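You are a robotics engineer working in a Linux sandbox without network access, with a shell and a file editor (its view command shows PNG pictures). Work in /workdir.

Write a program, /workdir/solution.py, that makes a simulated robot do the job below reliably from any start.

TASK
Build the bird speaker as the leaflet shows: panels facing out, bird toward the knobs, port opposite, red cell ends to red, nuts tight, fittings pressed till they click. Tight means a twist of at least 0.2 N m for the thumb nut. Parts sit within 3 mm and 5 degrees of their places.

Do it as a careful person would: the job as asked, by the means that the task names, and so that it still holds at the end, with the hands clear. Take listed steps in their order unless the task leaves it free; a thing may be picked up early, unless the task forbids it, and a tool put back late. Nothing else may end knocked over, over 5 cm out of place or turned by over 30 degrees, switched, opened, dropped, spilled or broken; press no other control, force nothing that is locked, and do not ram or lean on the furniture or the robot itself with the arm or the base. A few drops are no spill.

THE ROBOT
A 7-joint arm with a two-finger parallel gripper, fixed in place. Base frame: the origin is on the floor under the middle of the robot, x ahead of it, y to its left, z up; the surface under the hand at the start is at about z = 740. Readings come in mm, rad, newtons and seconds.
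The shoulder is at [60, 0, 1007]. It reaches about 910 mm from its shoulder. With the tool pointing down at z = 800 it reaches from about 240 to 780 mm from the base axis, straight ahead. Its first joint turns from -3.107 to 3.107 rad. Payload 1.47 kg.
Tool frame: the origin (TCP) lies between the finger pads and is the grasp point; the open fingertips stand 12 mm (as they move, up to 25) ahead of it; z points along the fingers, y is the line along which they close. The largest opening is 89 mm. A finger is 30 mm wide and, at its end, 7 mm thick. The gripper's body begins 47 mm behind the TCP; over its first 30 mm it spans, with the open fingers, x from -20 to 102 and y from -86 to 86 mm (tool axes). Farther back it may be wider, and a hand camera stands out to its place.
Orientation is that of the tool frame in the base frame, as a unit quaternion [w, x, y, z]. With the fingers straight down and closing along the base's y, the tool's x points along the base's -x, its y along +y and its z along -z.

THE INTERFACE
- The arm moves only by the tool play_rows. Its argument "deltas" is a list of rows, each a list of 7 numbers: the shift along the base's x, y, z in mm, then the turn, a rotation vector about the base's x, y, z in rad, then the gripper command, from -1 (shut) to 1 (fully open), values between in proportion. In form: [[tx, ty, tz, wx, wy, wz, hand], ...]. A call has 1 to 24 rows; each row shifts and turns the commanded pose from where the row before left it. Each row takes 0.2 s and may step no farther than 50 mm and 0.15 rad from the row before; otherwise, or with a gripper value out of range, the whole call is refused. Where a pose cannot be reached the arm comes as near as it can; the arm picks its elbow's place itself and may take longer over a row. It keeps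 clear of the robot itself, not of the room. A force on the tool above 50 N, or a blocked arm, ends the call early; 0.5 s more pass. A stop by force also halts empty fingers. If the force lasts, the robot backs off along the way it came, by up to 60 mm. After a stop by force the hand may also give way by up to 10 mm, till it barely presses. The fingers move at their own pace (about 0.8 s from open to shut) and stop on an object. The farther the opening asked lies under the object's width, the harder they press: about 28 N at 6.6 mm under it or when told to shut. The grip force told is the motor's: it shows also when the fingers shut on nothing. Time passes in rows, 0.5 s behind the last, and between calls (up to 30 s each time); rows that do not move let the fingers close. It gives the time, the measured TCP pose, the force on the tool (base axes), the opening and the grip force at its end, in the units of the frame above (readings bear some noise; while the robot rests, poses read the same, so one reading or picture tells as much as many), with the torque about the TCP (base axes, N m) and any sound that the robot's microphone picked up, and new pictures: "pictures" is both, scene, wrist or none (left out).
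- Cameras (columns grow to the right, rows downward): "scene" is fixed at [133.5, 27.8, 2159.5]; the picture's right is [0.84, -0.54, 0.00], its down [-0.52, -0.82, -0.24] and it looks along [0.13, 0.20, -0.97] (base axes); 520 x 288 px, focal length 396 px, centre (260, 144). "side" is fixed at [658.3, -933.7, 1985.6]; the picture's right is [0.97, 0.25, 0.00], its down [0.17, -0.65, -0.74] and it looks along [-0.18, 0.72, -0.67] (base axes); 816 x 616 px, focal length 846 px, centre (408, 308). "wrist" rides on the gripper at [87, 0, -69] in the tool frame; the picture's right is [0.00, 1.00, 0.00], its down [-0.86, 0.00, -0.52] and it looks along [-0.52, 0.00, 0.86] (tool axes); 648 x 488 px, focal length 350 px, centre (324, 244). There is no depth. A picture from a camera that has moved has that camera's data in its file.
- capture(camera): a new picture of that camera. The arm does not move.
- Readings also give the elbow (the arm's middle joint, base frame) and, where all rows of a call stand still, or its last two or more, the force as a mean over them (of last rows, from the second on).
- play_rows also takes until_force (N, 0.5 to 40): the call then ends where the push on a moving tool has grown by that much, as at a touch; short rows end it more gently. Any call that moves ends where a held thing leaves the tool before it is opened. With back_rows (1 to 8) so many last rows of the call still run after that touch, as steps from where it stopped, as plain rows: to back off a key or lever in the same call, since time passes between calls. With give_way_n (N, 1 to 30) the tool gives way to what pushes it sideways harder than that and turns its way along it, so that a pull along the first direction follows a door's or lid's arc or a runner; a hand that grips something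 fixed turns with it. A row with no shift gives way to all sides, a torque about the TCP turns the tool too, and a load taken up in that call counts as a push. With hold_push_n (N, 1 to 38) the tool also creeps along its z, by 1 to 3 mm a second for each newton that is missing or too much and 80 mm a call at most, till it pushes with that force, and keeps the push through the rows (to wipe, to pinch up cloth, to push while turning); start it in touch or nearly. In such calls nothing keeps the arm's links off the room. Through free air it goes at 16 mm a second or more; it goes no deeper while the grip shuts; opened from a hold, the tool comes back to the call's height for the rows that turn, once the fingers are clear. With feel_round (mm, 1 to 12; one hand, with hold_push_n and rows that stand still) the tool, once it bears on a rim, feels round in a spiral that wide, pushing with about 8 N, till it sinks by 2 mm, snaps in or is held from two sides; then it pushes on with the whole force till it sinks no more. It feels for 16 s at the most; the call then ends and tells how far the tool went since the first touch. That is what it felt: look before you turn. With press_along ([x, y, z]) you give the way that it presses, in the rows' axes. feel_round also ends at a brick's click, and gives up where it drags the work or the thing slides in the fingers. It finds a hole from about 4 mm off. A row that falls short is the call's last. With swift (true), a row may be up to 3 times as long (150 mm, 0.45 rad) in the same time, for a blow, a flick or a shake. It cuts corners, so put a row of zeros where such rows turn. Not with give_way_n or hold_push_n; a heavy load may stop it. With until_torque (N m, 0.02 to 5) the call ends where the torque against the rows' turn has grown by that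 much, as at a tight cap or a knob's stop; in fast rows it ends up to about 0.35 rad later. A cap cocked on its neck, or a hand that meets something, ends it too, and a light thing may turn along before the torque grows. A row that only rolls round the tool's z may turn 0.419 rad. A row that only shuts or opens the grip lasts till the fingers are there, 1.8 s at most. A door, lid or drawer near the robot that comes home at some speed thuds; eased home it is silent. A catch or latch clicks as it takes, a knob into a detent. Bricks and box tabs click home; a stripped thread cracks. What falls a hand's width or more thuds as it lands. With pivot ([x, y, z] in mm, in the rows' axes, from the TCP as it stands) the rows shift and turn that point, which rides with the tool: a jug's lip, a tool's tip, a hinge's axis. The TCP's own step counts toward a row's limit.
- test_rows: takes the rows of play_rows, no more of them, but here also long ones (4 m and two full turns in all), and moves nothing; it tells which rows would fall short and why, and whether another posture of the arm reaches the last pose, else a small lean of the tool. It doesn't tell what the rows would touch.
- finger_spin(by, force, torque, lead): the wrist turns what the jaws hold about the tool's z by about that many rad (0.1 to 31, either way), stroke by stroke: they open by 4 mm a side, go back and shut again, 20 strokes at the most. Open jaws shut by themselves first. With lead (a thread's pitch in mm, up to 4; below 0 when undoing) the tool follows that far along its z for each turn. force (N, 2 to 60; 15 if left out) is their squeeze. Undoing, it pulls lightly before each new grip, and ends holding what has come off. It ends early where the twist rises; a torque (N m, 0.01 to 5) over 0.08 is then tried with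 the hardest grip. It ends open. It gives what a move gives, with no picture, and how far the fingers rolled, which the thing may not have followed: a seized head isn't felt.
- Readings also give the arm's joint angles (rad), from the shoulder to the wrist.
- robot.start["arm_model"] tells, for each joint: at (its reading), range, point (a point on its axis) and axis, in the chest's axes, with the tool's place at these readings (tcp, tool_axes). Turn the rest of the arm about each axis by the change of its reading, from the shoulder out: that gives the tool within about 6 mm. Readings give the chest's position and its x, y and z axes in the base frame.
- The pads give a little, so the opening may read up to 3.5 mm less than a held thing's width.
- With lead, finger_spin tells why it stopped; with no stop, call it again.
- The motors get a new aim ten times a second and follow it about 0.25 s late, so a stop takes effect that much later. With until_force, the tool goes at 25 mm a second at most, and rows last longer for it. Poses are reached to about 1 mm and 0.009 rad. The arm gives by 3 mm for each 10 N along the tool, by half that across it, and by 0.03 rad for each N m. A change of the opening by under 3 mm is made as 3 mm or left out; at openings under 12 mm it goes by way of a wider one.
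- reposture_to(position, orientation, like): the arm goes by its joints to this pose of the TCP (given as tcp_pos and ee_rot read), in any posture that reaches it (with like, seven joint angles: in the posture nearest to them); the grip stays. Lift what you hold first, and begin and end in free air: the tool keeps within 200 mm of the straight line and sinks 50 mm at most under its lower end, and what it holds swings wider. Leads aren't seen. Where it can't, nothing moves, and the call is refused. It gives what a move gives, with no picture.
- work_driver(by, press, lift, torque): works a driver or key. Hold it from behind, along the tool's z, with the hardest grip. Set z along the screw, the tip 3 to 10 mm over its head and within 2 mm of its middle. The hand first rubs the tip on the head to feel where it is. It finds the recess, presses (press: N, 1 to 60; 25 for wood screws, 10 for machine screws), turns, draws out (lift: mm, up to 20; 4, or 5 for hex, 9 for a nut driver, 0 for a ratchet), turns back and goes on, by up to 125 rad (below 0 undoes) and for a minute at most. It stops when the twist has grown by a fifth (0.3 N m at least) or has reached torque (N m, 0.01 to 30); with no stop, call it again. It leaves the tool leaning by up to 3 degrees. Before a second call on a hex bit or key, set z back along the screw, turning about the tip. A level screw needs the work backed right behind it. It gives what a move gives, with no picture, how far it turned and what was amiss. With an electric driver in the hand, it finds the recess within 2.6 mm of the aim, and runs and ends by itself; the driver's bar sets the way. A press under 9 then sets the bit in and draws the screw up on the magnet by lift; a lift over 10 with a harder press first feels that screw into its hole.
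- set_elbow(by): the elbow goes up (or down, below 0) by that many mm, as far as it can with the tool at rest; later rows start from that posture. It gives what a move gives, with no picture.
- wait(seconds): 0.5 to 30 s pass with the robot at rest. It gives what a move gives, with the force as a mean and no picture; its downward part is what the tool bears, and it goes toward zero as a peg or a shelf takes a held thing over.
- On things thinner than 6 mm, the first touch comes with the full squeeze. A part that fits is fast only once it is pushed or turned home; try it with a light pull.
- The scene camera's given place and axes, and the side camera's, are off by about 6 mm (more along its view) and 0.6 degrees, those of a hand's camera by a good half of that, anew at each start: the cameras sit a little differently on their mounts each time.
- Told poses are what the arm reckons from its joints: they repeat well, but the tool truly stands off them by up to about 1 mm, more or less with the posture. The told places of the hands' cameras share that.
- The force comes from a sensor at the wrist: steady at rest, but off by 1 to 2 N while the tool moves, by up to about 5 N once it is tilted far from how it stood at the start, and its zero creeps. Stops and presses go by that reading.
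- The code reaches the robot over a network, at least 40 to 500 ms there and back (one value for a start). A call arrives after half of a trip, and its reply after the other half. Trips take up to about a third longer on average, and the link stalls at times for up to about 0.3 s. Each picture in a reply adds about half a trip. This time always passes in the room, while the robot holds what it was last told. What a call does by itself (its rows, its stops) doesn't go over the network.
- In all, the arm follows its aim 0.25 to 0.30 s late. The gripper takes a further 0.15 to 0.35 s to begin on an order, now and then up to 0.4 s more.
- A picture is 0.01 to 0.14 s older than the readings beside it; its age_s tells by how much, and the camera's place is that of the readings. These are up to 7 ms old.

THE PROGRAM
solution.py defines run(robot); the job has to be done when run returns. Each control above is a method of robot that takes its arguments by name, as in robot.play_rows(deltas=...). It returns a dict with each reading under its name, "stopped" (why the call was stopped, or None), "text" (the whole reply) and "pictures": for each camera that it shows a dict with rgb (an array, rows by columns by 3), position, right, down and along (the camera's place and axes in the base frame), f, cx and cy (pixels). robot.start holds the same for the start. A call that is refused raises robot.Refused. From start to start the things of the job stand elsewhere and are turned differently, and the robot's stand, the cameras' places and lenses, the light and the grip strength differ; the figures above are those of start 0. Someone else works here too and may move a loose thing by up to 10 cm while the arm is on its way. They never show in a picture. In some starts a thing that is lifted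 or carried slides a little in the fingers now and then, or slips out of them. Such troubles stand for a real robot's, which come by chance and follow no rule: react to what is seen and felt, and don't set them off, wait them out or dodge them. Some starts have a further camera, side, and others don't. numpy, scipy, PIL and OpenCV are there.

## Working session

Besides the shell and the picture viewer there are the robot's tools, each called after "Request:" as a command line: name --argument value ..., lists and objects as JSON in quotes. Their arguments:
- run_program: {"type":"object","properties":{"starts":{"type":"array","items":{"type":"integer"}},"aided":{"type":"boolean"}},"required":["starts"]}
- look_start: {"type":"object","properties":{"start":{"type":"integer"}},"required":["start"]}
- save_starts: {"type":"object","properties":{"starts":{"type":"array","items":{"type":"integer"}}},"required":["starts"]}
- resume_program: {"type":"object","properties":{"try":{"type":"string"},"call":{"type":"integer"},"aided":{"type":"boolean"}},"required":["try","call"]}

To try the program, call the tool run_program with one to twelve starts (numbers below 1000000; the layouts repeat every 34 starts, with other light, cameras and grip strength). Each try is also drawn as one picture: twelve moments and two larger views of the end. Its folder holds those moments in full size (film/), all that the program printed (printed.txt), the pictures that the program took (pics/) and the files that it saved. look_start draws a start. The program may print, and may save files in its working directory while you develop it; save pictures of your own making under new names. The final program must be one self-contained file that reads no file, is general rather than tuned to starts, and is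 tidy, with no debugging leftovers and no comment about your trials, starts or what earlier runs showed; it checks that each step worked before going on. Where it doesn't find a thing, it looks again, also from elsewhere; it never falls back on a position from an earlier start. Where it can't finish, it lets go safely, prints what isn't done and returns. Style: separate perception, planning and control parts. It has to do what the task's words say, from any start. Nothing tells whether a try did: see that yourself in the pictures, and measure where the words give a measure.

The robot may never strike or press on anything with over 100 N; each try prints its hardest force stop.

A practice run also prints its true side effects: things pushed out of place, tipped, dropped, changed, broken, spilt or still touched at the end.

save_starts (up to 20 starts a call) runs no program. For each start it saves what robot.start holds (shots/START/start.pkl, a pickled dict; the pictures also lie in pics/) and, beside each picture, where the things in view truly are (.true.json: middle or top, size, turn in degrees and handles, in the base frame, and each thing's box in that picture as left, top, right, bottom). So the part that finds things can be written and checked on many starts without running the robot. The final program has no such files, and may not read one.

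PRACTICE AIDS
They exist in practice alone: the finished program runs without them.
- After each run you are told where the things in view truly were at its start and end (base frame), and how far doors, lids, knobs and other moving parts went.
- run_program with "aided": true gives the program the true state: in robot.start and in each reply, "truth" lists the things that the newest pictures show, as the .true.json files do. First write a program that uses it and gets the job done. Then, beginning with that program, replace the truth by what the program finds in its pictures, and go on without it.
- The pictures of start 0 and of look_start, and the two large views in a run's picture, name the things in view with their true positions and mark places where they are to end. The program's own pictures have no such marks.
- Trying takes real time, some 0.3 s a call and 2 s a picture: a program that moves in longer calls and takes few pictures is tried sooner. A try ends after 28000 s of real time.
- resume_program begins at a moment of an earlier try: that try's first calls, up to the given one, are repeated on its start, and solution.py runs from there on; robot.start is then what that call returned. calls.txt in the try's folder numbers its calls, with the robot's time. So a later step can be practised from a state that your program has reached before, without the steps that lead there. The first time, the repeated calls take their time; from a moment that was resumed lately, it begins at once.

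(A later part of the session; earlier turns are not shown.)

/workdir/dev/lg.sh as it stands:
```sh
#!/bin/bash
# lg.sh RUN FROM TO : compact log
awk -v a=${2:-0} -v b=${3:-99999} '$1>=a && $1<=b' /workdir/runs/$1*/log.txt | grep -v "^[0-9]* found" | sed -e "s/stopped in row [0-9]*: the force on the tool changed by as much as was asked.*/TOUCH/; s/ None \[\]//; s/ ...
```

Request:
run_program --starts '[1,2,3,4,6,7]' --aided true

```text
start 1: the program ran to its end; ended at 2256 s after 653 calls; force stops 0; side effects: none; picture: runs/019_start1/film.png
truly, at the start (base frame, mm): speaker plinth middle [237.0, 409.0, 809.0], turned -53.0 degrees; corner post middle [-97.0, 618.0, 796.0], turned -43.0 degrees; corner post middle [-54.0, 576.0, 796.0], turned 47.0 degrees; corner post middle [2.0, 589.0, 796.0], turned -45.0 degrees; corner post middle [34.0, 494.0, 796.0], turned -43.0 degrees; bird panel middle [-7.0, 670.0, 793.0], turned -43.0 degrees; port panel middle [84.0, 591.0, 793.0], turned -43.0 degrees; rosette panel middle [55.0, 735.0, 793.0], turned -43.0 degrees; rosette panel middle [142.0, 652.0, 793.0], turned -43.0 degrees; top board middle [474.0, 285.0, 761.0], turned -46.0 degrees; small loudspeaker middle [581.0, 228.0, 764.0], turned -46.0 degrees; brass grille middle [528.0, 175.0, 752.0], turned -46.0 degrees; amplifier card middle [363.0, 238.0, 771.0], turned -46.0 degrees; battery cell middle [432.0, 189.0, 755.0], turned -46.0 degrees; wooden knob middle [484.0, 124.0, 754.0], turned -46.0 degrees; battery cell middle [407.0, 165.0, 755.0], turned -46.0 degrees
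truly, at the end (base frame, mm): speaker plinth middle [237.0, 408.0, 809.0], turned -53.0 degrees; corner post middle [334.0, 412.0, 809.0], turned 128.0 degrees; corner post middle [266.0, 501.0, 809.0], turned -143.0 degrees; corner post middle [245.0, 344.0, 809.0], turned 37.0 degrees; corner post middle [177.0, 433.0, 809.0], turned -53.0 degrees; bird panel middle [209.0, 387.0, 811.0], turned -53.0 degrees; port panel middle [302.0, 458.0, 811.0], turned 127.0 degrees; rosette panel middle [220.0, 469.0, 811.0], turned -142.0 degrees; rosette panel middle [291.0, 376.0, 811.0], turned 37.0 degrees; top board middle [256.0, 422.0, 864.0], turned 38.0 degrees; small loudspeaker middle [256.0, 422.0, 859.0], turned -9.0 degrees; brass grille middle [256.0, 422.0, 876.0], turned 67.0 degrees; amplifier card middle [226.0, 400.0, 790.0], turned -52.0 degrees; battery cell middle [279.0, 441.0, 776.0], turned -52.0 degrees; wooden knob middle [483.0, 124.0, 754.0], turned -46.0 degrees; battery cell middle [255.0, 422.0, 776.0], turned -52.0 degrees
Setback: the panel does not go in.
Setback: the panel does not go in.
Setback: the panel is not where it was seen.
Setback: the panel is not where it was seen.
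Setback: the knob is not where it was seen.
Setback: the knob is not where it was seen.
Setback: the knob is not where it was seen.
Setback: the knob is not where it was seen.
Setback: the knob is not where it was seen.
Setback: the knob is not where it was seen.
built 18

start 2: the program ran to its end; ended at 2213 s after 688 calls; force stops 0; side effects: none; picture: runs/019_start2/film.png
truly, at the start (base frame, mm): speaker plinth middle [447.0, 499.0, 809.0], turned -57.0 degrees; corner post middle [61.0, 711.0, 796.0], turned -44.0 degrees; corner post middle [104.0, 669.0, 796.0], turned 46.0 degrees; corner post middle [146.0, 628.0, 796.0], turned 46.0 degrees; corner post middle [189.0, 586.0, 796.0], turned -44.0 degrees; bird panel middle [152.0, 762.0, 793.0], turned -44.0 degrees; port panel middle [241.0, 682.0, 793.0], turned -44.0 degrees; rosette panel middle [214.0, 826.0, 793.0], turned -44.0 degrees; rosette panel middle [300.0, 742.0, 793.0], turned -44.0 degrees; top board middle [650.0, 335.0, 761.0], turned -48.0 degrees; small loudspeaker middle [754.0, 273.0, 764.0], turned -48.0 degrees; brass grille middle [700.0, 223.0, 752.0], turned -48.0 degrees; amplifier card middle [537.0, 292.0, 771.0], turned -48.0 degrees; battery cell middle [604.0, 240.0, 755.0], turned -49.0 degrees; wooden knob middle [653.0, 173.0, 754.0], turned -48.0 degrees; battery cell middle [578.0, 218.0, 755.0], turned -49.0 degrees
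truly, at the end (base frame, mm): speaker plinth middle [427.0, 462.0, 809.0], turned -37.0 degrees; corner post middle [430.0, 560.0, 809.0], turned -127.0 degrees; corner post middle [362.0, 470.0, 809.0], turned -37.0 degrees; corner post middle [451.0, 402.0, 809.0], turned 53.0 degrees; corner post middle [519.0, 492.0, 809.0], turned 143.0 degrees; bird panel middle [405.0, 434.0, 811.0], turned -38.0 degrees; port panel middle [476.0, 527.0, 811.0], turned 143.0 degrees; rosette panel middle [394.0, 517.0, 811.0], turned -127.0 degrees; rosette panel middle [487.0, 445.0, 811.0], turned 53.0 degrees; top board middle [440.0, 481.0, 864.0], turned 53.0 degrees; small loudspeaker middle [440.0, 481.0, 859.0], turned -11.0 degrees; brass grille middle [440.0, 481.0, 876.0], turned -101.0 degrees; amplifier card middle [418.0, 451.0, 790.0], turned -37.0 degrees; battery cell middle [459.0, 505.0, 776.0], turned -38.0 degrees; wooden knob middle [348.0, 426.0, 775.0], turned -161.0 degrees; battery cell middle [440.0, 480.0, 776.0], turned -38.0 degrees
Setback: the panel does not go in.
Setback: the panel is not where it was seen.
Setback: the thumb nut is not where it was seen.
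built 20

start 3: the program ran to its end; ended at 2199 s after 662 calls; force stops 0; side effects: none; picture: runs/019_start3/film.png
truly, at the start (base frame, mm): speaker plinth middle [246.0, 407.0, 809.0], turned 95.0 degrees; corner post middle [-88.0, 616.0, 796.0], turned -42.0 degrees; corner post middle [-34.0, 650.0, 796.0], turned -17.0 degrees; corner post middle [16.0, 590.0, 796.0], turned 1.0 degrees; corner post middle [45.0, 495.0, 796.0], turned -42.0 degrees; bird panel middle [1.0, 670.0, 793.0], turned -42.0 degrees; port panel middle [93.0, 593.0, 793.0], turned -42.0 degrees; rosette panel middle [61.0, 736.0, 793.0], turned -42.0 degrees; rosette panel middle [150.0, 656.0, 793.0], turned -42.0 degrees; top board middle [493.0, 276.0, 761.0], turned -41.0 degrees; small loudspeaker middle [604.0, 228.0, 764.0], turned -41.0 degrees; brass grille middle [557.0, 171.0, 752.0], turned -41.0 degrees; amplifier card middle [387.0, 219.0, 771.0], turned -41.0 degrees; battery cell middle [459.0, 176.0, 755.0], turned -41.0 degrees; wooden knob middle [517.0, 116.0, 754.0], turned -41.0 degrees; battery cell middle [437.0, 150.0, 755.0], turned -41.0 degrees
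truly, at the end (base frame, mm): speaker plinth middle [245.0, 406.0, 809.0], turned 95.0 degrees; corner post middle [161.0, 456.0, 809.0], turned -85.0 degrees; corner post middle [170.0, 344.0, 809.0], turned 4.0 degrees; corner post middle [282.0, 353.0, 809.0], turned 94.0 degrees; corner post middle [273.0, 465.0, 809.0], turned -175.0 degrees; bird panel middle [281.0, 410.0, 811.0], turned 94.0 degrees; port panel middle [164.0, 400.0, 811.0], turned -86.0 degrees; rosette panel middle [226.0, 346.0, 811.0], turned 5.0 degrees; rosette panel middle [216.0, 463.0, 811.0], turned -175.0 degrees; top board middle [221.0, 405.0, 864.0], turned 94.0 degrees; small loudspeaker middle [221.0, 405.0, 859.0], turned -7.0 degrees; brass grille middle [221.0, 405.0, 876.0], turned 54.0 degrees; amplifier card middle [259.0, 408.0, 791.0], turned 94.0 degrees; battery cell middle [192.0, 402.0, 776.0], turned 95.0 degrees; wooden knob middle [324.0, 373.0, 775.0], turned -9.0 degrees; battery cell middle [223.0, 405.0, 776.0], turned 95.0 degrees
Setback: the post is not where it was seen.
Setback: the panel does not go in.
Setback: the panel does not go in.
built 20

start 4: the program ran to its end; ended at 884 s after 399 calls; force stops 0; side effects: spk leaf1 is still touched; picture: runs/019_start4/film.png
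truly, at the start (base frame, mm): speaker plinth middle [252.0, 478.0, 809.0], turned -100.0 degrees; corner post middle [-76.0, 695.0, 796.0], turned -45.0 degrees; corner post middle [-26.0, 729.0, 796.0], turned 111.0 degrees; corner post middle [9.0, 610.0, 796.0], turned 45.0 degrees; corner post middle [52.0, 568.0, 796.0], turned -45.0 degrees; bird panel middle [16.0, 745.0, 793.0], turned -45.0 degrees; port panel middle [105.0, 663.0, 793.0], turned -45.0 degrees; rosette panel middle [80.0, 808.0, 793.0], turned -45.0 degrees; rosette panel middle [164.0, 723.0, 793.0], turned -45.0 degrees; top board middle [491.0, 342.0, 761.0], turned -50.0 degrees; small loudspeaker middle [594.0, 278.0, 764.0], turned -50.0 degrees; brass grille middle [538.0, 229.0, 752.0], turned -50.0 degrees; amplifier card middle [377.0, 302.0, 771.0], turned -50.0 degrees; battery cell middle [443.0, 249.0, 755.0], turned -50.0 degrees; wooden knob middle [490.0, 181.0, 754.0], turned -50.0 degrees; battery cell middle [417.0, 227.0, 755.0], turned -50.0 degrees
truly, at the end (base frame, mm): speaker plinth middle [218.0, 465.0, 809.0], turned -116.0 degrees; corner post middle [265.0, 380.0, 809.0], turned 64.0 degrees; corner post middle [314.0, 481.0, 809.0], turned 154.0 degrees; corner post middle [164.0, 429.0, 809.0], turned -26.0 degrees; corner post middle [213.0, 530.0, 809.0], turned -116.0 degrees; bird panel middle [186.0, 481.0, 811.0], turned -116.0 degrees; port panel middle [291.0, 429.0, 811.0], turned 64.0 degrees; rosette panel middle [68.0, 798.0, 793.0], turned -46.0 degrees; rosette panel middle [193.0, 414.0, 935.0], turned -20.0 degrees; top board middle [491.0, 342.0, 761.0], turned -50.0 degrees; small loudspeaker middle [594.0, 278.0, 764.0], turned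 -50.0 degrees; brass grille middle [538.0, 229.0, 752.0], turned -50.0 degrees; amplifier card middle [206.0, 471.0, 791.0], turned -116.0 degrees; battery cell middle [266.0, 442.0, 776.0], turned -116.0 degrees; wooden knob middle [490.0, 180.0, 754.0], turned -50.0 degrees; battery cell middle [238.0, 455.0, 776.0], turned -116.0 degrees
Setback: the panel is not where it was seen.
Setback: the panel does not go in.
Setback: the arm does not get to its place.
Setback: the panel does not go in.
Setback: the arm does not get to its place.
Setback: the arm does not get to its place.
built 9

start 6: the program ran to its end; ended at 2471 s after 787 calls; force stops 0; side effects: none; picture: runs/019_start6/film.png
truly, at the start (base frame, mm): speaker plinth middle [454.0, 443.0, 809.0], turned 155.0 degrees; corner post middle [84.0, 666.0, 796.0], turned -49.0 degrees; corner post middle [268.0, 689.0, 796.0], turned -154.0 degrees; corner post middle [174.0, 635.0, 796.0], turned 112.0 degrees; corner post middle [201.0, 529.0, 796.0], turned -49.0 degrees; bird panel middle [179.0, 708.0, 793.0], turned -49.0 degrees; port panel middle [261.0, 620.0, 793.0], turned -49.0 degrees; rosette panel middle [247.0, 766.0, 793.0], turned -49.0 degrees; rosette panel middle [325.0, 675.0, 793.0], turned -49.0 degrees; top board middle [680.0, 309.0, 761.0], turned -52.0 degrees; small loudspeaker middle [780.0, 241.0, 764.0], turned -52.0 degrees; brass grille middle [722.0, 194.0, 752.0], turned -52.0 degrees; amplifier card middle [565.0, 274.0, 771.0], turned -52.0 degrees; battery cell middle [627.0, 218.0, 755.0], turned -52.0 degrees; wooden knob middle [672.0, 148.0, 754.0], turned -52.0 degrees; battery cell middle [600.0, 197.0, 755.0], turned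 -52.0 degrees
truly, at the end (base frame, mm): speaker plinth middle [454.0, 443.0, 809.0], turned 156.0 degrees; corner post middle [416.0, 496.0, 809.0], turned -114.0 degrees; corner post middle [472.0, 348.0, 809.0], turned 66.0 degrees; corner post middle [519.0, 450.0, 809.0], turned 156.0 degrees; corner post middle [370.0, 394.0, 809.0], turned -25.0 degrees; bird panel middle [469.0, 476.0, 811.0], turned 156.0 degrees; port panel middle [420.0, 369.0, 811.0], turned -25.0 degrees; rosette panel middle [498.0, 398.0, 811.0], turned 66.0 degrees; rosette panel middle [391.0, 447.0, 811.0], turned -114.0 degrees; top board middle [444.0, 423.0, 864.0], turned 65.0 degrees; small loudspeaker middle [444.0, 423.0, 859.0], turned -29.0 degrees; brass grille middle [444.0, 423.0, 876.0], turned 44.0 degrees; amplifier card middle [460.0, 456.0, 790.0], turned 156.0 degrees; battery cell middle [432.0, 395.0, 776.0], turned 156.0 degrees; wooden knob middle [449.0, 530.0, 775.0], turned 54.0 degrees; battery cell middle [445.0, 423.0, 776.0], turned 156.0 degrees
Setback: the amplifier card has left the fingers.
Setback: the amplifier card does not go in.
Setback: the amplifier card does not go in.
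Setback: the amplifier card does not go in.
Setback: the loudspeaker is not where it was seen.
built 20

start 7: the program ran to its end; ended at 1059 s after 443 calls; force stops 0; side effects: none; picture: runs/019_start7/film.png
truly, at the start (base frame, mm): speaker plinth middle [457.0, 489.0, 809.0], turned 60.0 degrees; corner post middle [111.0, 696.0, 796.0], turned -46.0 degrees; corner post middle [225.0, 628.0, 796.0], turned -128.0 degrees; corner post middle [198.0, 671.0, 796.0], turned 172.0 degrees; corner post middle [237.0, 567.0, 796.0], turned -46.0 degrees; bird panel middle [204.0, 744.0, 793.0], turned -46.0 degrees; port panel middle [291.0, 662.0, 793.0], turned -46.0 degrees; rosette panel middle [268.0, 807.0, 793.0], turned -46.0 degrees; rosette panel middle [352.0, 721.0, 793.0], turned -46.0 degrees; top board middle [679.0, 330.0, 761.0], turned -38.0 degrees; small loudspeaker middle [792.0, 288.0, 764.0], turned -38.0 degrees; brass grille middle [748.0, 229.0, 752.0], turned -38.0 degrees; amplifier card middle [576.0, 268.0, 771.0], turned -38.0 degrees; battery cell middle [650.0, 229.0, 755.0], turned -38.0 degrees; wooden knob middle [711.0, 172.0, 754.0], turned -38.0 degrees; battery cell middle [629.0, 202.0, 755.0], turned -38.0 degrees
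truly, at the end (base frame, mm): speaker plinth middle [448.0, 475.0, 809.0], turned 60.0 degrees; corner post middle [407.0, 564.0, 809.0], turned -120.0 degrees; corner post middle [447.0, 410.0, 809.0], turned 59.0 degrees; corner post middle [351.0, 467.0, 809.0], turned -30.0 degrees; corner post middle [504.0, 507.0, 809.0], turned 151.0 degrees; bird panel middle [478.0, 457.0, 811.0], turned 59.0 degrees; port panel middle [377.0, 517.0, 811.0], turned -121.0 degrees; rosette panel middle [269.0, 807.0, 793.0], turned -45.0 degrees; rosette panel middle [282.0, 652.0, 757.0], turned -41.0 degrees; top board middle [679.0, 330.0, 761.0], turned -38.0 degrees; small loudspeaker middle [792.0, 288.0, 764.0], turned -38.0 degrees; brass grille middle [748.0, 229.0, 752.0], turned -38.0 degrees; amplifier card middle [460.0, 469.0, 791.0], turned 60.0 degrees; battery cell middle [401.0, 502.0, 776.0], turned 59.0 degrees; wooden knob middle [711.0, 172.0, 754.0], turned -38.0 degrees; battery cell middle [428.0, 487.0, 776.0], turned 59.0 degrees
Setback: the panel does not go in.
Setback: the panel does not go in.
Setback: the panel is not where it was seen.
Setback: no grip takes the panel to its place.
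Setback: no view of the place can be had.
Setback: no view of the place can be had.
Setback: no view of the place can be had.
Setback: no view of the place can be had.
built 9
```

```bash
cd /workdir && ls runs | tail -8 && for s in 1 2 3 4 6 7; do echo "--- $s"; grep -E "SETBACK|=====" runs/019_start$s/log.txt | awk '{printf "%s | ", $0} END {print ""}' | sed 's/===== //g; s/  */ /g' | cut -c1-1500; done
```

```text
018_start6
018_start7
019_start1
019_start2
019_start3
019_start4
019_start6
019_start7
--- 1
18 0 cell t 94.60 | 41 1 cell t 146.10 | 60 2 amplifier card t 184.50 | 99 3 post t 268.40 | 124 4 post t 332.20 | 143 5 post t 376.30 | 164 6 post t 425.70 | 185 7 port panel t 478.70 | 220 8 bird panel t 565.80 | 261 SETBACK the panel does not go in None | 298 SETBACK the panel does not go in None | 325 SETBACK the panel is not where it was seen [ 84.61 590.39 746.27] | 353 9 rosette panel t 881.10 | 374 10 rosette panel t 927.50 | 375 SETBACK the panel is not where it was seen [ 57.34 736.46 746.47] | 400 11 top board t 994.90 | 423 12 thumb nut t 1040.50 | 457 13 thumb nut t 1300.10 | 488 14 thumb nut t 1520.30 | 521 15 thumb nut t 1756.60 | 548 16 loudspeaker t 1974.20 | 568 17 grille t 2018.80 | 626 18 knob t 2119.60 | 627 SETBACK the knob is not where it was seen [485.37 123.17 746.37] | 632 SETBACK the knob is not where it was seen [484.19 123. 746.34] | 637 SETBACK the knob is not where it was seen [484.04 123.15 746.33] | 642 SETBACK the knob is not where it was seen [446.59 87. 746.34] | 647 SETBACK the knob is not where it was seen [483.86 123.12 746.26] | 652 SETBACK the knob is not where it was seen [446.33 87.26 746.33] | 
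--- 2
26 0 cell t 113.30 | 51 1 cell t 161.60 | 72 2 amplifier card t 201.60 | 104 3 post t 273.80 | 127 4 post t 324.40 | 148 5 post t 370.50 | 175 6 post t 425.00 | 201 7 port panel t 482.90 | 228 8 bird panel t 544.10 | 271 9 rosette panel t 628.20 | 339 SETBACK the panel does not go in None | 367 10 rosette panel t 869.20 | 370 SETBACK the panel is not where it was seen [215.51 827.37 745.13] | 420 11 top board t 999.40 | 439 12 thumb nut t 1039.50 | 473 13 thumb nut t 1293.30 | 503 14 thumb nut t 1521.00 | 504 SETBACK the thumb nut is not where it was seen [512.89 238.89 745.53] | 533 15 thumb nut t 1751.60 | 562 16 loudspeaker t 1977.80 | 584 17 grille t 2021.00 | 643 18 knob t 2110.00 | 666 19 knob t 2162.30 | 
--- 3
18 0 cell t 94.30 | 44 1 cell t 155.80 | 68 2 amplifier card t 205.50 | 99 3 post t 284.00 | 120 4 post t 331.80 | 142 5 post t 381.30 | 161 6 post t 424.40 | 162 SETBACK the post is not where it was seen [-35.33 648.41 745.82] | 187 7 port panel t 491.10 | 215 8 bird panel t 553.10 | 249 SETBACK the panel does not go in None | 281 SETBACK the panel does not go in None | 324 9 rosette panel t 822.50 | 348 10 rosette panel t 872.70 | 375 11 top board t 925.00 | 393 12 thumb nut t 965.40 | 424 13 thumb nut t 1199.70 | 449 14 thumb nut t 1425.60 | 474 15 thumb nut t 1676.20 | 504 16 loudspeaker t 1901.00 | 527 17 grille t 1950.70 | 568 18 knob t 2026.30 | 613 19 knob t 2109.30 | 
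--- 4
17 0 cell t 80.00 | 41 1 cell t 130.80 | 63 2 amplifier card t 167.10 | 94 3 post t 233.80 | 118 4 post t 277.00 | 142 5 post t 320.30 | 167 6 post t 372.40 | 186 7 port panel t 413.30 | 217 8 bird panel t 473.70 | 241 9 rosette panel t 515.40 | 242 SETBACK the panel is not where it was seen [164.66 724.23 746.43] | 280 SETBACK the panel does not go in None | 296 SETBACK the arm does not get to its place None | 358 SETBACK the panel does not go in None | 374 SETBACK the arm does not get to its place None | 398 SETBACK the arm does not get to its place None | 
--- 6
16 0 cell t 78.80 | 41 1 cell t 133.40 | 68 2 amplifier card t 188.40 | 75 SETBACK the amplifier card has left the fingers None | 112 SETBACK the amplifier card does not go in None | 138 SETBACK the amplifier card does not go in None | 191 SETBACK the amplifier card does not go in None | 235 3 post t 661.40 | 262 4 post t 712.60 | 290 5 post t 765.10 | 309 6 post t 804.20 | 333 7 port panel t 853.50 | 360 8 bird panel t 913.80 | 385 9 rosette panel t 962.40 | 406 10 rosette panel t 1005.80 | 450 11 top board t 1094.90 | 470 12 thumb nut t 1135.60 | 505 13 thumb nut t 1373.90 | 543 14 thumb nut t 1601.00 | 571 15 thumb nut t 1948.80 | 597 16 loudspeaker t 2150.20 | 598 SETBACK the loudspeaker is not where it was seen [780.44 241.76 746.48] | 626 17 grille t 2213.10 | 678 18 knob t 2294.20 | 732 19 knob t 2381.30 | 
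--- 7
25 0 cell t 106.10 | 46 1 cell t 143.70 | 72 2 amplifier card t 187.60 | 109 3 post t 264.00 | 130 4 post t 308.90 | 158 5 post t 363.50 | 180 6 post t 408.90 | 199 7 port panel t 450.00 | 226 8 bird panel t 502.20 | 273 SETBACK the panel does not go in None | 306 SETBACK the panel does not go in None | 351 9 rosette panel t 767.00 | 379 SETBACK the panel is not where it was seen [299.28 669.13 746. ] | 409 SETBACK no grip takes the panel to its place [270.88 809.84 746. ] | 430 SETBACK no view of the place can be had None | 434 SETBACK no view of the place can be had None | 438 SETBACK no view of the place can be had None | 442 SETBACK no view of the place can be had None | 
```

```bash
cd /workdir && cat dev/mo.py dev/core.py | head -80; dev/lg.sh 019_start1 626 660; grep "found knob" runs/019_start1/log.txt; dev/lg.sh 019_start1 220 353
```

```text
import cv2,glob,numpy as np
ims=[]
import sys
for r,n in [a.split(':') for a in sys.argv[2:]]:
    f=sorted(glob.glob(f'/workdir/runs/{r}/o_{int(n):04d}_*'))[-1]; im=cv2.imread(f); x0,y0,x1,y1=eval(sys.argv[1]); im=im[2*y0:2*y1,2*x0:2*x1].copy(); cv2.putText(im,r[-7:]+':'+n,(3,14),0,.5,(255,255,0)); ims.append(im)
c=max(1,min(len(ims),1960//ims[0].shape[1])); ims+=[ims[0]*0]*(-len(ims)%c)
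cv2.imwrite('/workdir/v/m.png',np.vstack([np.hstack(ims[i:i+c]) for i in range(0,len(ims),c)]))
import sys,pickle,glob,time
for f in sorted(glob.glob('/workdir/src/[a-y]_*.py')): exec(compile(open(f).read(),f,'exec'))
def note(*a): print(*a) if VERBOSE else None
def show(*a): pass
trace=show; VERBOSE=False
import os; os.system('rm -f /workdir/v/m.png')
np.set_printoptions(suppress=True,linewidth=200,precision=3)
def load(run): return pickle.load(open(f'/workdir/runs/{run}/log.pkl','rb'))
def truth(L):
    T={}
    for e in L:
        for t in e['truth'] or []: T[(t['name'],tuple(t['centre']))]=t
    return list(T.values())
def mkview(pic,w,mount):
    v=View(pic,w,mount); v.rgb=pic['rgb']; return v
def views(L,name,mount): return [mkview(e['pic'],e['w'],mount) for e in L if e['name']==name]
def overlay(view,items,s=3,others=(),crop=True,pad=25):
    im=cv2.resize(view.rgb,None,fx=s,fy=s,interpolation=cv2.INTER_CUBIC); A=[]
    for shape,frame in items:
        P,T=visible_edges(view,shape,frame,[o for o in list(items)+list(others) if o[1] is not frame])
        if not len(P): continue
        uv=(view.project(carry(frame,P))+.5)*s-.5; A.append(uv); k=2 if s>1.4 else 1
        for u,v in uv: im[int(round(v)):int(round(v))+k,int(round(u)):int(round(u))+k]=(0,255,0)
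    if crop and A:
        A=np.vstack(A); lo=np.maximum(A.min(0)-pad,0).astype(int); hi=(A.max(0)+pad).astype(int); im=im[lo[1]:hi[1],lo[0]:hi[0]]
    return im
def save(ims,fn='/workdir/v/m.png',W=1950):
    x=y=h=0; pos=[]
    for i in ims:
        if x+i.shape[1]>W and x: x=0;y+=h;h=0
        pos.append((x,y)); x+=i.shape[1]+2; h=max(h,i.shape[0]+2)
    C=np.zeros((y+h,max(p[0]+i.shape[1] for p,i in zip(pos,ims)),3),np.uint8)
    for (x,y),i in zip(pos,ims): C[y:y+i.shape[0],x:x+i.shape[1]]=i
    cv2.imwrite(fn,C[...,::-1])
import json
class Run:
    def __init__(s,name):
        s.d=sorted(glob.glob(f'/workdir/runs/{name}*'))[0]; s.w=pickle.load(open(s.d+'/widths.pkl','rb'))
        fs=sorted(glob.glob(s.d+'/pics/*_wrist.png'),key=lambda f:int(f.split('/')[-1].split('_')[0]))
        s.f=dict(zip(s.w,fs[len(fs)-len(s.w):]))
        try: s.states=pickle.load(open(s.d+'/states.pkl','rb')); s.mount=s.states[0]['mount'].copy()
        except Exception: s.states=[]; s.mount=np.eye(4)
        s.truth=[]
        for l in open(s.d+'/replies.txt'):
            if "[('" in l: s.truth.append((int(l.split()[0]),eval(l[l.index("[('"):])))
    def view(s,n):
        p=json.load(open(s.f[n][:-3]+'json')); p['rgb']=cv2.imread(s.f[n])[...,::-1].copy(); v=mkview(p,s.w[n],s.mount); v.call=n; return v
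def gam(im,g=.6): return (255*(im/255.)**g).astype(np.uint8)
def zoom(im,s): return cv2.resize(im,None,fx=s,fy=s,interpolation=cv2.INTER_CUBIC)
K={k.name:k for k in (*PARTS,TRAY,SLOT,PLINTH,LEAFLET)}
def scene_at(R,built):
    st=[s for s in R.states if s['built']==built][0]; S=Scene(); th=lambda d: d and Thing(**dict(d,kind=K[d['kind']]))
    S.bench=st['bench']; S.plinth=th(st['plinth']); S.leaflet=th(st['leaflet'])
    for k in ('loose','trays','slots'): setattr(S,k,[th(d) for d in st[k]])
    for s in S.to_do[:built]: S.build(s)
    return S
626 plinth 0.62 [0.3 0.0 0.2 | 0 -0 0]
626 seated 0.68 0.88 [0.0 0.0 -1.0 | -2 -3 0]
626 ===== 18 knob t 2119.60
626 plan 1.39 0.48
627 spot 0.67 0.01 [-0.3 0.5 -0.0 | -0 0 -0]
627 SETBACK the knob is not where it was seen [485.37 123.17 746.37]
631 lacking []
631 plan 1.39 0.48
632 spot 0.65 0.01 [1.0 0.5 -0.1 | -0 0 0]
632 SETBACK the knob is not where it was seen [484.19 123. 746.34]
636 lacking []
636 plan 1.39 0.48
637 spot 0.64 0.01 [1.2 0.5 -0.1 | -0 0 0]
637 SETBACK the knob is not where it was seen [484.04 123.15 746.33]
641 lacking []
641 plan 1.39 0.48
642 spot 0.64 0.00 [1.1 0.6 -0.1 | -0 0 0]
642 SETBACK the knob is not where it was seen [446.59 87. 746.34]
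646 lacking []
646 plan 1.38 0.48
647 spot 0.66 0.01 [1.3 0.3 -0.1 | -0 0 0]
647 SETBACK the knob is not where it was seen [483.86 123.12 746.26]
651 lacking []
651 plan 1.37 0.48
652 spot 0.63 0.00 [1.2 0.1 -0.1 | -0 0 0]
652 SETBACK the knob is not where it was seen [446.33 87.26 746.33]
14 found knob 0.62 [485.37 123.17 746.37]
14 found knob 0.60 [447.77  87.3  746.34]
631 found knob 0.59 [484.19 123.   746.34]
631 found knob 0.59 [446.62  86.98 746.34]
636 found knob 0.58 [484.04 123.15 746.33]
636 found knob 0.57 [446.45  87.01 746.33]
641 found knob 0.59 [446.59  87.   746.34]
641 found knob 0.56 [484.13 123.14 746.28]
646 found knob 0.60 [446.36  86.92 746.32]
646 found knob 0.57 [483.86 123.12 746.26]
651 found knob 0.57 [446.33  87.26 746.33]
651 found knob 0.56 [483.91 123.13 746.29]
220 plinth 0.52 [0.5 0.5 -0.3 | 0 -0 3]
220 seated 0.81 0.97 [-0.0 -0.1 0.7 | 2 5 -9]
220 ===== 8 bird panel t 565.80
220 plan 0.12 0.00
221 afresh 0.57 0.72
221 spot 0.59 0.72 [4.0 -12.2 1.7 | -112 1 -2]
221 plan 0.12 0.00
222 spot 0.43 0.55 [-0.2 -0.1 -0.0 | -2 0 -2]
226 grip 8.80 27.60 [1.1 1. 0.1] [-0.2 0.3 -0.7 | -4 -3 -0]
228 stayed/slid 0.40 0.56 [0.8 -0.4 3.9 | -0 -51 0]
228 held 0.56 [1.9 -0.4 4.7 | -0 -48 0]
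228 plinth 0.66 [0.1 0.4 -0.2 | -0 -0 -2]
229 stayed/slid 0.50 0.50 [0.1 0.1 0.0 | -0 -0 -1]
229 held 0.50 [2.0 -0.3 4.7 | -0 -48 -1]
229 plinth 0.67 [-0.6 -0.3 -0.1 | -0 -0 0]
237 aimed [0.9 1.0 96.5 | 3 -4 3] [0. 0. 0.] c3 w7.9
238 down [-0.9 1.1 90.2 | 5 1 2] [-1.5 3.1 -0.7] c3 w7.9 row 6: the force on the tool changed by as much a
239 round [-1.9 1.7 90.3 | 6 8 4] [-0.3 0.4 4.9] c3 w7.9
241 down [-2.1 1.4 90.3 | 5 10 -0] [-1.9 2.4 0.4] c3 w7.9 row 3: the force on the tool changed by as much a
242 round [-2.5 1.1 90.0 | 3 15 2] [-1.3 1.3 2.8] c3 w7.9
243 down [-2.5 1.1 90.2 | 2 13 2] [-1.6 2.2 0.1] c3 w7.9 row 3: the force on the tool changed by as much a
244 round [-2.8 1.5 90.1 | 5 14 4] [-2.1 1.4 4.6] c3 w7.9
248 down [-3.2 1.1 90.5 | 5 10 2] [-1.7 2.7 0.3] c3 w7.9 row 4: the force on the tool changed by as much a
249 round [-3.5 1.3 90.3 | 2 11 -2] [-1.5 1.1 5.1] c3 w7.9
253 down [-3.5 1.2 90.5 | 2 8 4] [-1.7 2.8 0.4] c3 w7.9 row 4: the force on the tool changed by as much a
254 round [-4.6 0.9 90.6 | 3 13 -0] [-1.3 2.1 3.3] c3 w7.9
258 down [-4.4 0.9 90.8 | 3 11 -0] [-1.4 2.4 0.4] c3 w7.9 row 3: the force on the tool changed by as much a
259 round [-5.0 1.0 90.9 | 3 11 2] [-1.5 1.9 3.3] c3 w7.9
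261 SETBACK the panel does not go in None
266 plinth 0.61 [0.3 0.2 -0.0 | -0 -0 -1]
267 stayed/slid 0.52 0.39 [-0.6 -0.0 1.0 | 0 -100 -2]
267 held 0.52 [3.0 -0.1 4.7 | -0 -49 -1]
267 plinth 0.65 [-0.1 -0.2 0.0 | -0 -0 -0]
268 stayed/slid 0.53 0.63 [0.3 0.2 -3.0 | -0 -51 0]
268 held 0.63 [4.0 0.0 1.9 | -1 -100 -0]
268 plinth 0.66 [0.1 0.1 -0.1 | 0 -0 1]
274 aimed [0.3 0.5 96.5 | 4 -2 -3] [0. 0. 0.] c3 w7.9
275 down [-0.2 1.0 91.9 | 4 2 -2] [-0.1 -0.2 0.2] c3 w7.9 row 6: the force on the tool changed by as much a
276 round [-0.1 0.9 91.6 | 3 4 -2] [ 0.4 -0.9 5.9] c3 w7.9
280 down [-0.5 0.7 91.5 | 0 5 -4] [-0.2 -0.3 1.7] c3 w7.9 row 4: the force on the tool changed by as much a
281 round [-0.4 1.7 91.4 | 3 4 -2] [-0.3 -1. 6. ] c3 w7.9
284 down [-0.4 1.0 90.9 | 3 8 -2] [-0.1 -0.5 1.2] c3 w7.9 row 4: the force on the tool changed by as much a
285 round [-0.0 1.2 90.5 | -3 3 1] [-0.2 -0.8 4.3] c3 w7.9
288 down [0.3 0.6 90.6 | 0 0 1] [-0.3 -0.7 2.2] c3 w7.9 row 4: the force on the tool changed by as much a
289 round [0.6 1.2 89.8 | 3 4 1] [-0.4 -1.1 5.3] c3 w7.9
291 down [0.7 1.6 89.7 | 1 3 3] [-0.4 -0.6 1.4] c3 w7.9 row 4: the force on the tool changed by as much a
292 round [1.0 1.0 89.5 | -0 0 -6] [ 0.1 -1.3 4.4] c3 w7.9
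295 down [1.2 1.2 89.4 | -0 0 -6] [-0.2 -0.6 1.4] c3 w7.9 row 4: the force on the tool changed by as much a
296 round [1.3 1.1 89.1 | 0 0 0] [ 0. -2. 5.1] c3 w7.9
298 SETBACK the panel does not go in None
303 plinth 0.61 [-0.1 0.1 -0.0 | -0 -0 -1]
305 slot 0.74 [0.4 3.5 -0.0 | 0 0 8]
306 stayed/slid 0.30 0.46 [2.0 -0.0 -2.0 | -0 50 0]
306 held 0.46 [5.1 -0.0 -0.3 | -1 -50 -0]
307 stayed/slid 0.64 0.69 [-1.4 -0.0 -1.0 | 0 47 -0]
307 held 0.64 [5.0 0.0 -0.3 | -1 -49 -0]
314 aimed [0.1 0.6 9.7 | 0 1 -1] [0. 0. 0.] c3 w7.9
315 down [0.1 0.3 1.3 | 1 -6 -2] [-0.2 0.3 0.7] c3 w7.9 row 8: the force on the tool changed by as much a
319 press [0.5 0.2 1.0 | 3 -11 -3] [-0.1 -0.1 7.2] c3 w7.9
324 plan 0.14 0.00
325 spot 0.20 0.00 [1.1 -0.2 0.0 | -6 -0 18]
325 SETBACK the panel is not where it was seen [ 84.61 590.39 746.27]
329 lacking []
331 spot 0.70 0.91 [0.6 1.8 0.0 | 13 -0 -0]
331 panel 0.07 0.08 0.53
332 spot 0.59 0.91 [1.3 0.5 0.0 | -5 -0 -3]
332 panel 0.07 -0.14 0.15
332 plan 0.14 0.00
333 spot 0.57 0.88 [-0.4 -0.7 -0.1 | 1 0 3]
339 grip 8.40 27.70 [0.7 0.9 0. ] [0.6 0.5 -0.1 | -8 2 0]
341 stayed/slid 0.53 0.49 [-2.3 -0.3 3.9 | -0 -55 -1]
341 held 0.53 [-0.2 0.1 -0.0 | -1 -3 1]
341 plinth 0.65 [-0.1 0.7 -0.2 | -0 -0 -1]
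342 stayed/slid 0.58 0.58 [-0.1 -0.1 -0.1 | -1 -3 -0]
342 held 0.58 [-0.2 0.0 -0.1 | -2 -6 1]
342 plinth 0.65 [0.2 -0.2 -0.3 | 0 -0 0]
343 aimed [-0.2 0.0 96.4 | 2 -2 -2] [0. 0. 0.] c3 w7.9
345 down [0.0 0.3 -0.1 | -0 -7 0] [0.4 0. 0.7] c3 w7.9 row 7: the force on the tool changed by as much a
349 press [-0.8 0.5 -0.1 | -0 -2 0] [ 0.7 -2.1 9.9] c3 w7.9
353 plinth 0.64 [-0.4 0.1 -0.3 | -0 -0 1]
353 seated 0.78 0.79 [0.0 -0.0 0.4 | 0 -1 6]
353 ===== 9 rosette panel t 881.10
353 plan 0.39 0.00
```

```bash
cd /workdir && python3 dev/mo.py 100,0,548,400 019_start1:627 019_start1:221 019_start1:222 019_start1:228 019_start1:325 019_start1:375 && python3 -c "
import cv2; im=cv2.imread('/workdir/v/m.png'); cv2.imwrite('/workdir/v/m.png',cv2.resize(im,None,fx=.75,fy=.75,interpolation=cv2.INTER_AREA))"
```

```text
(no output)
```

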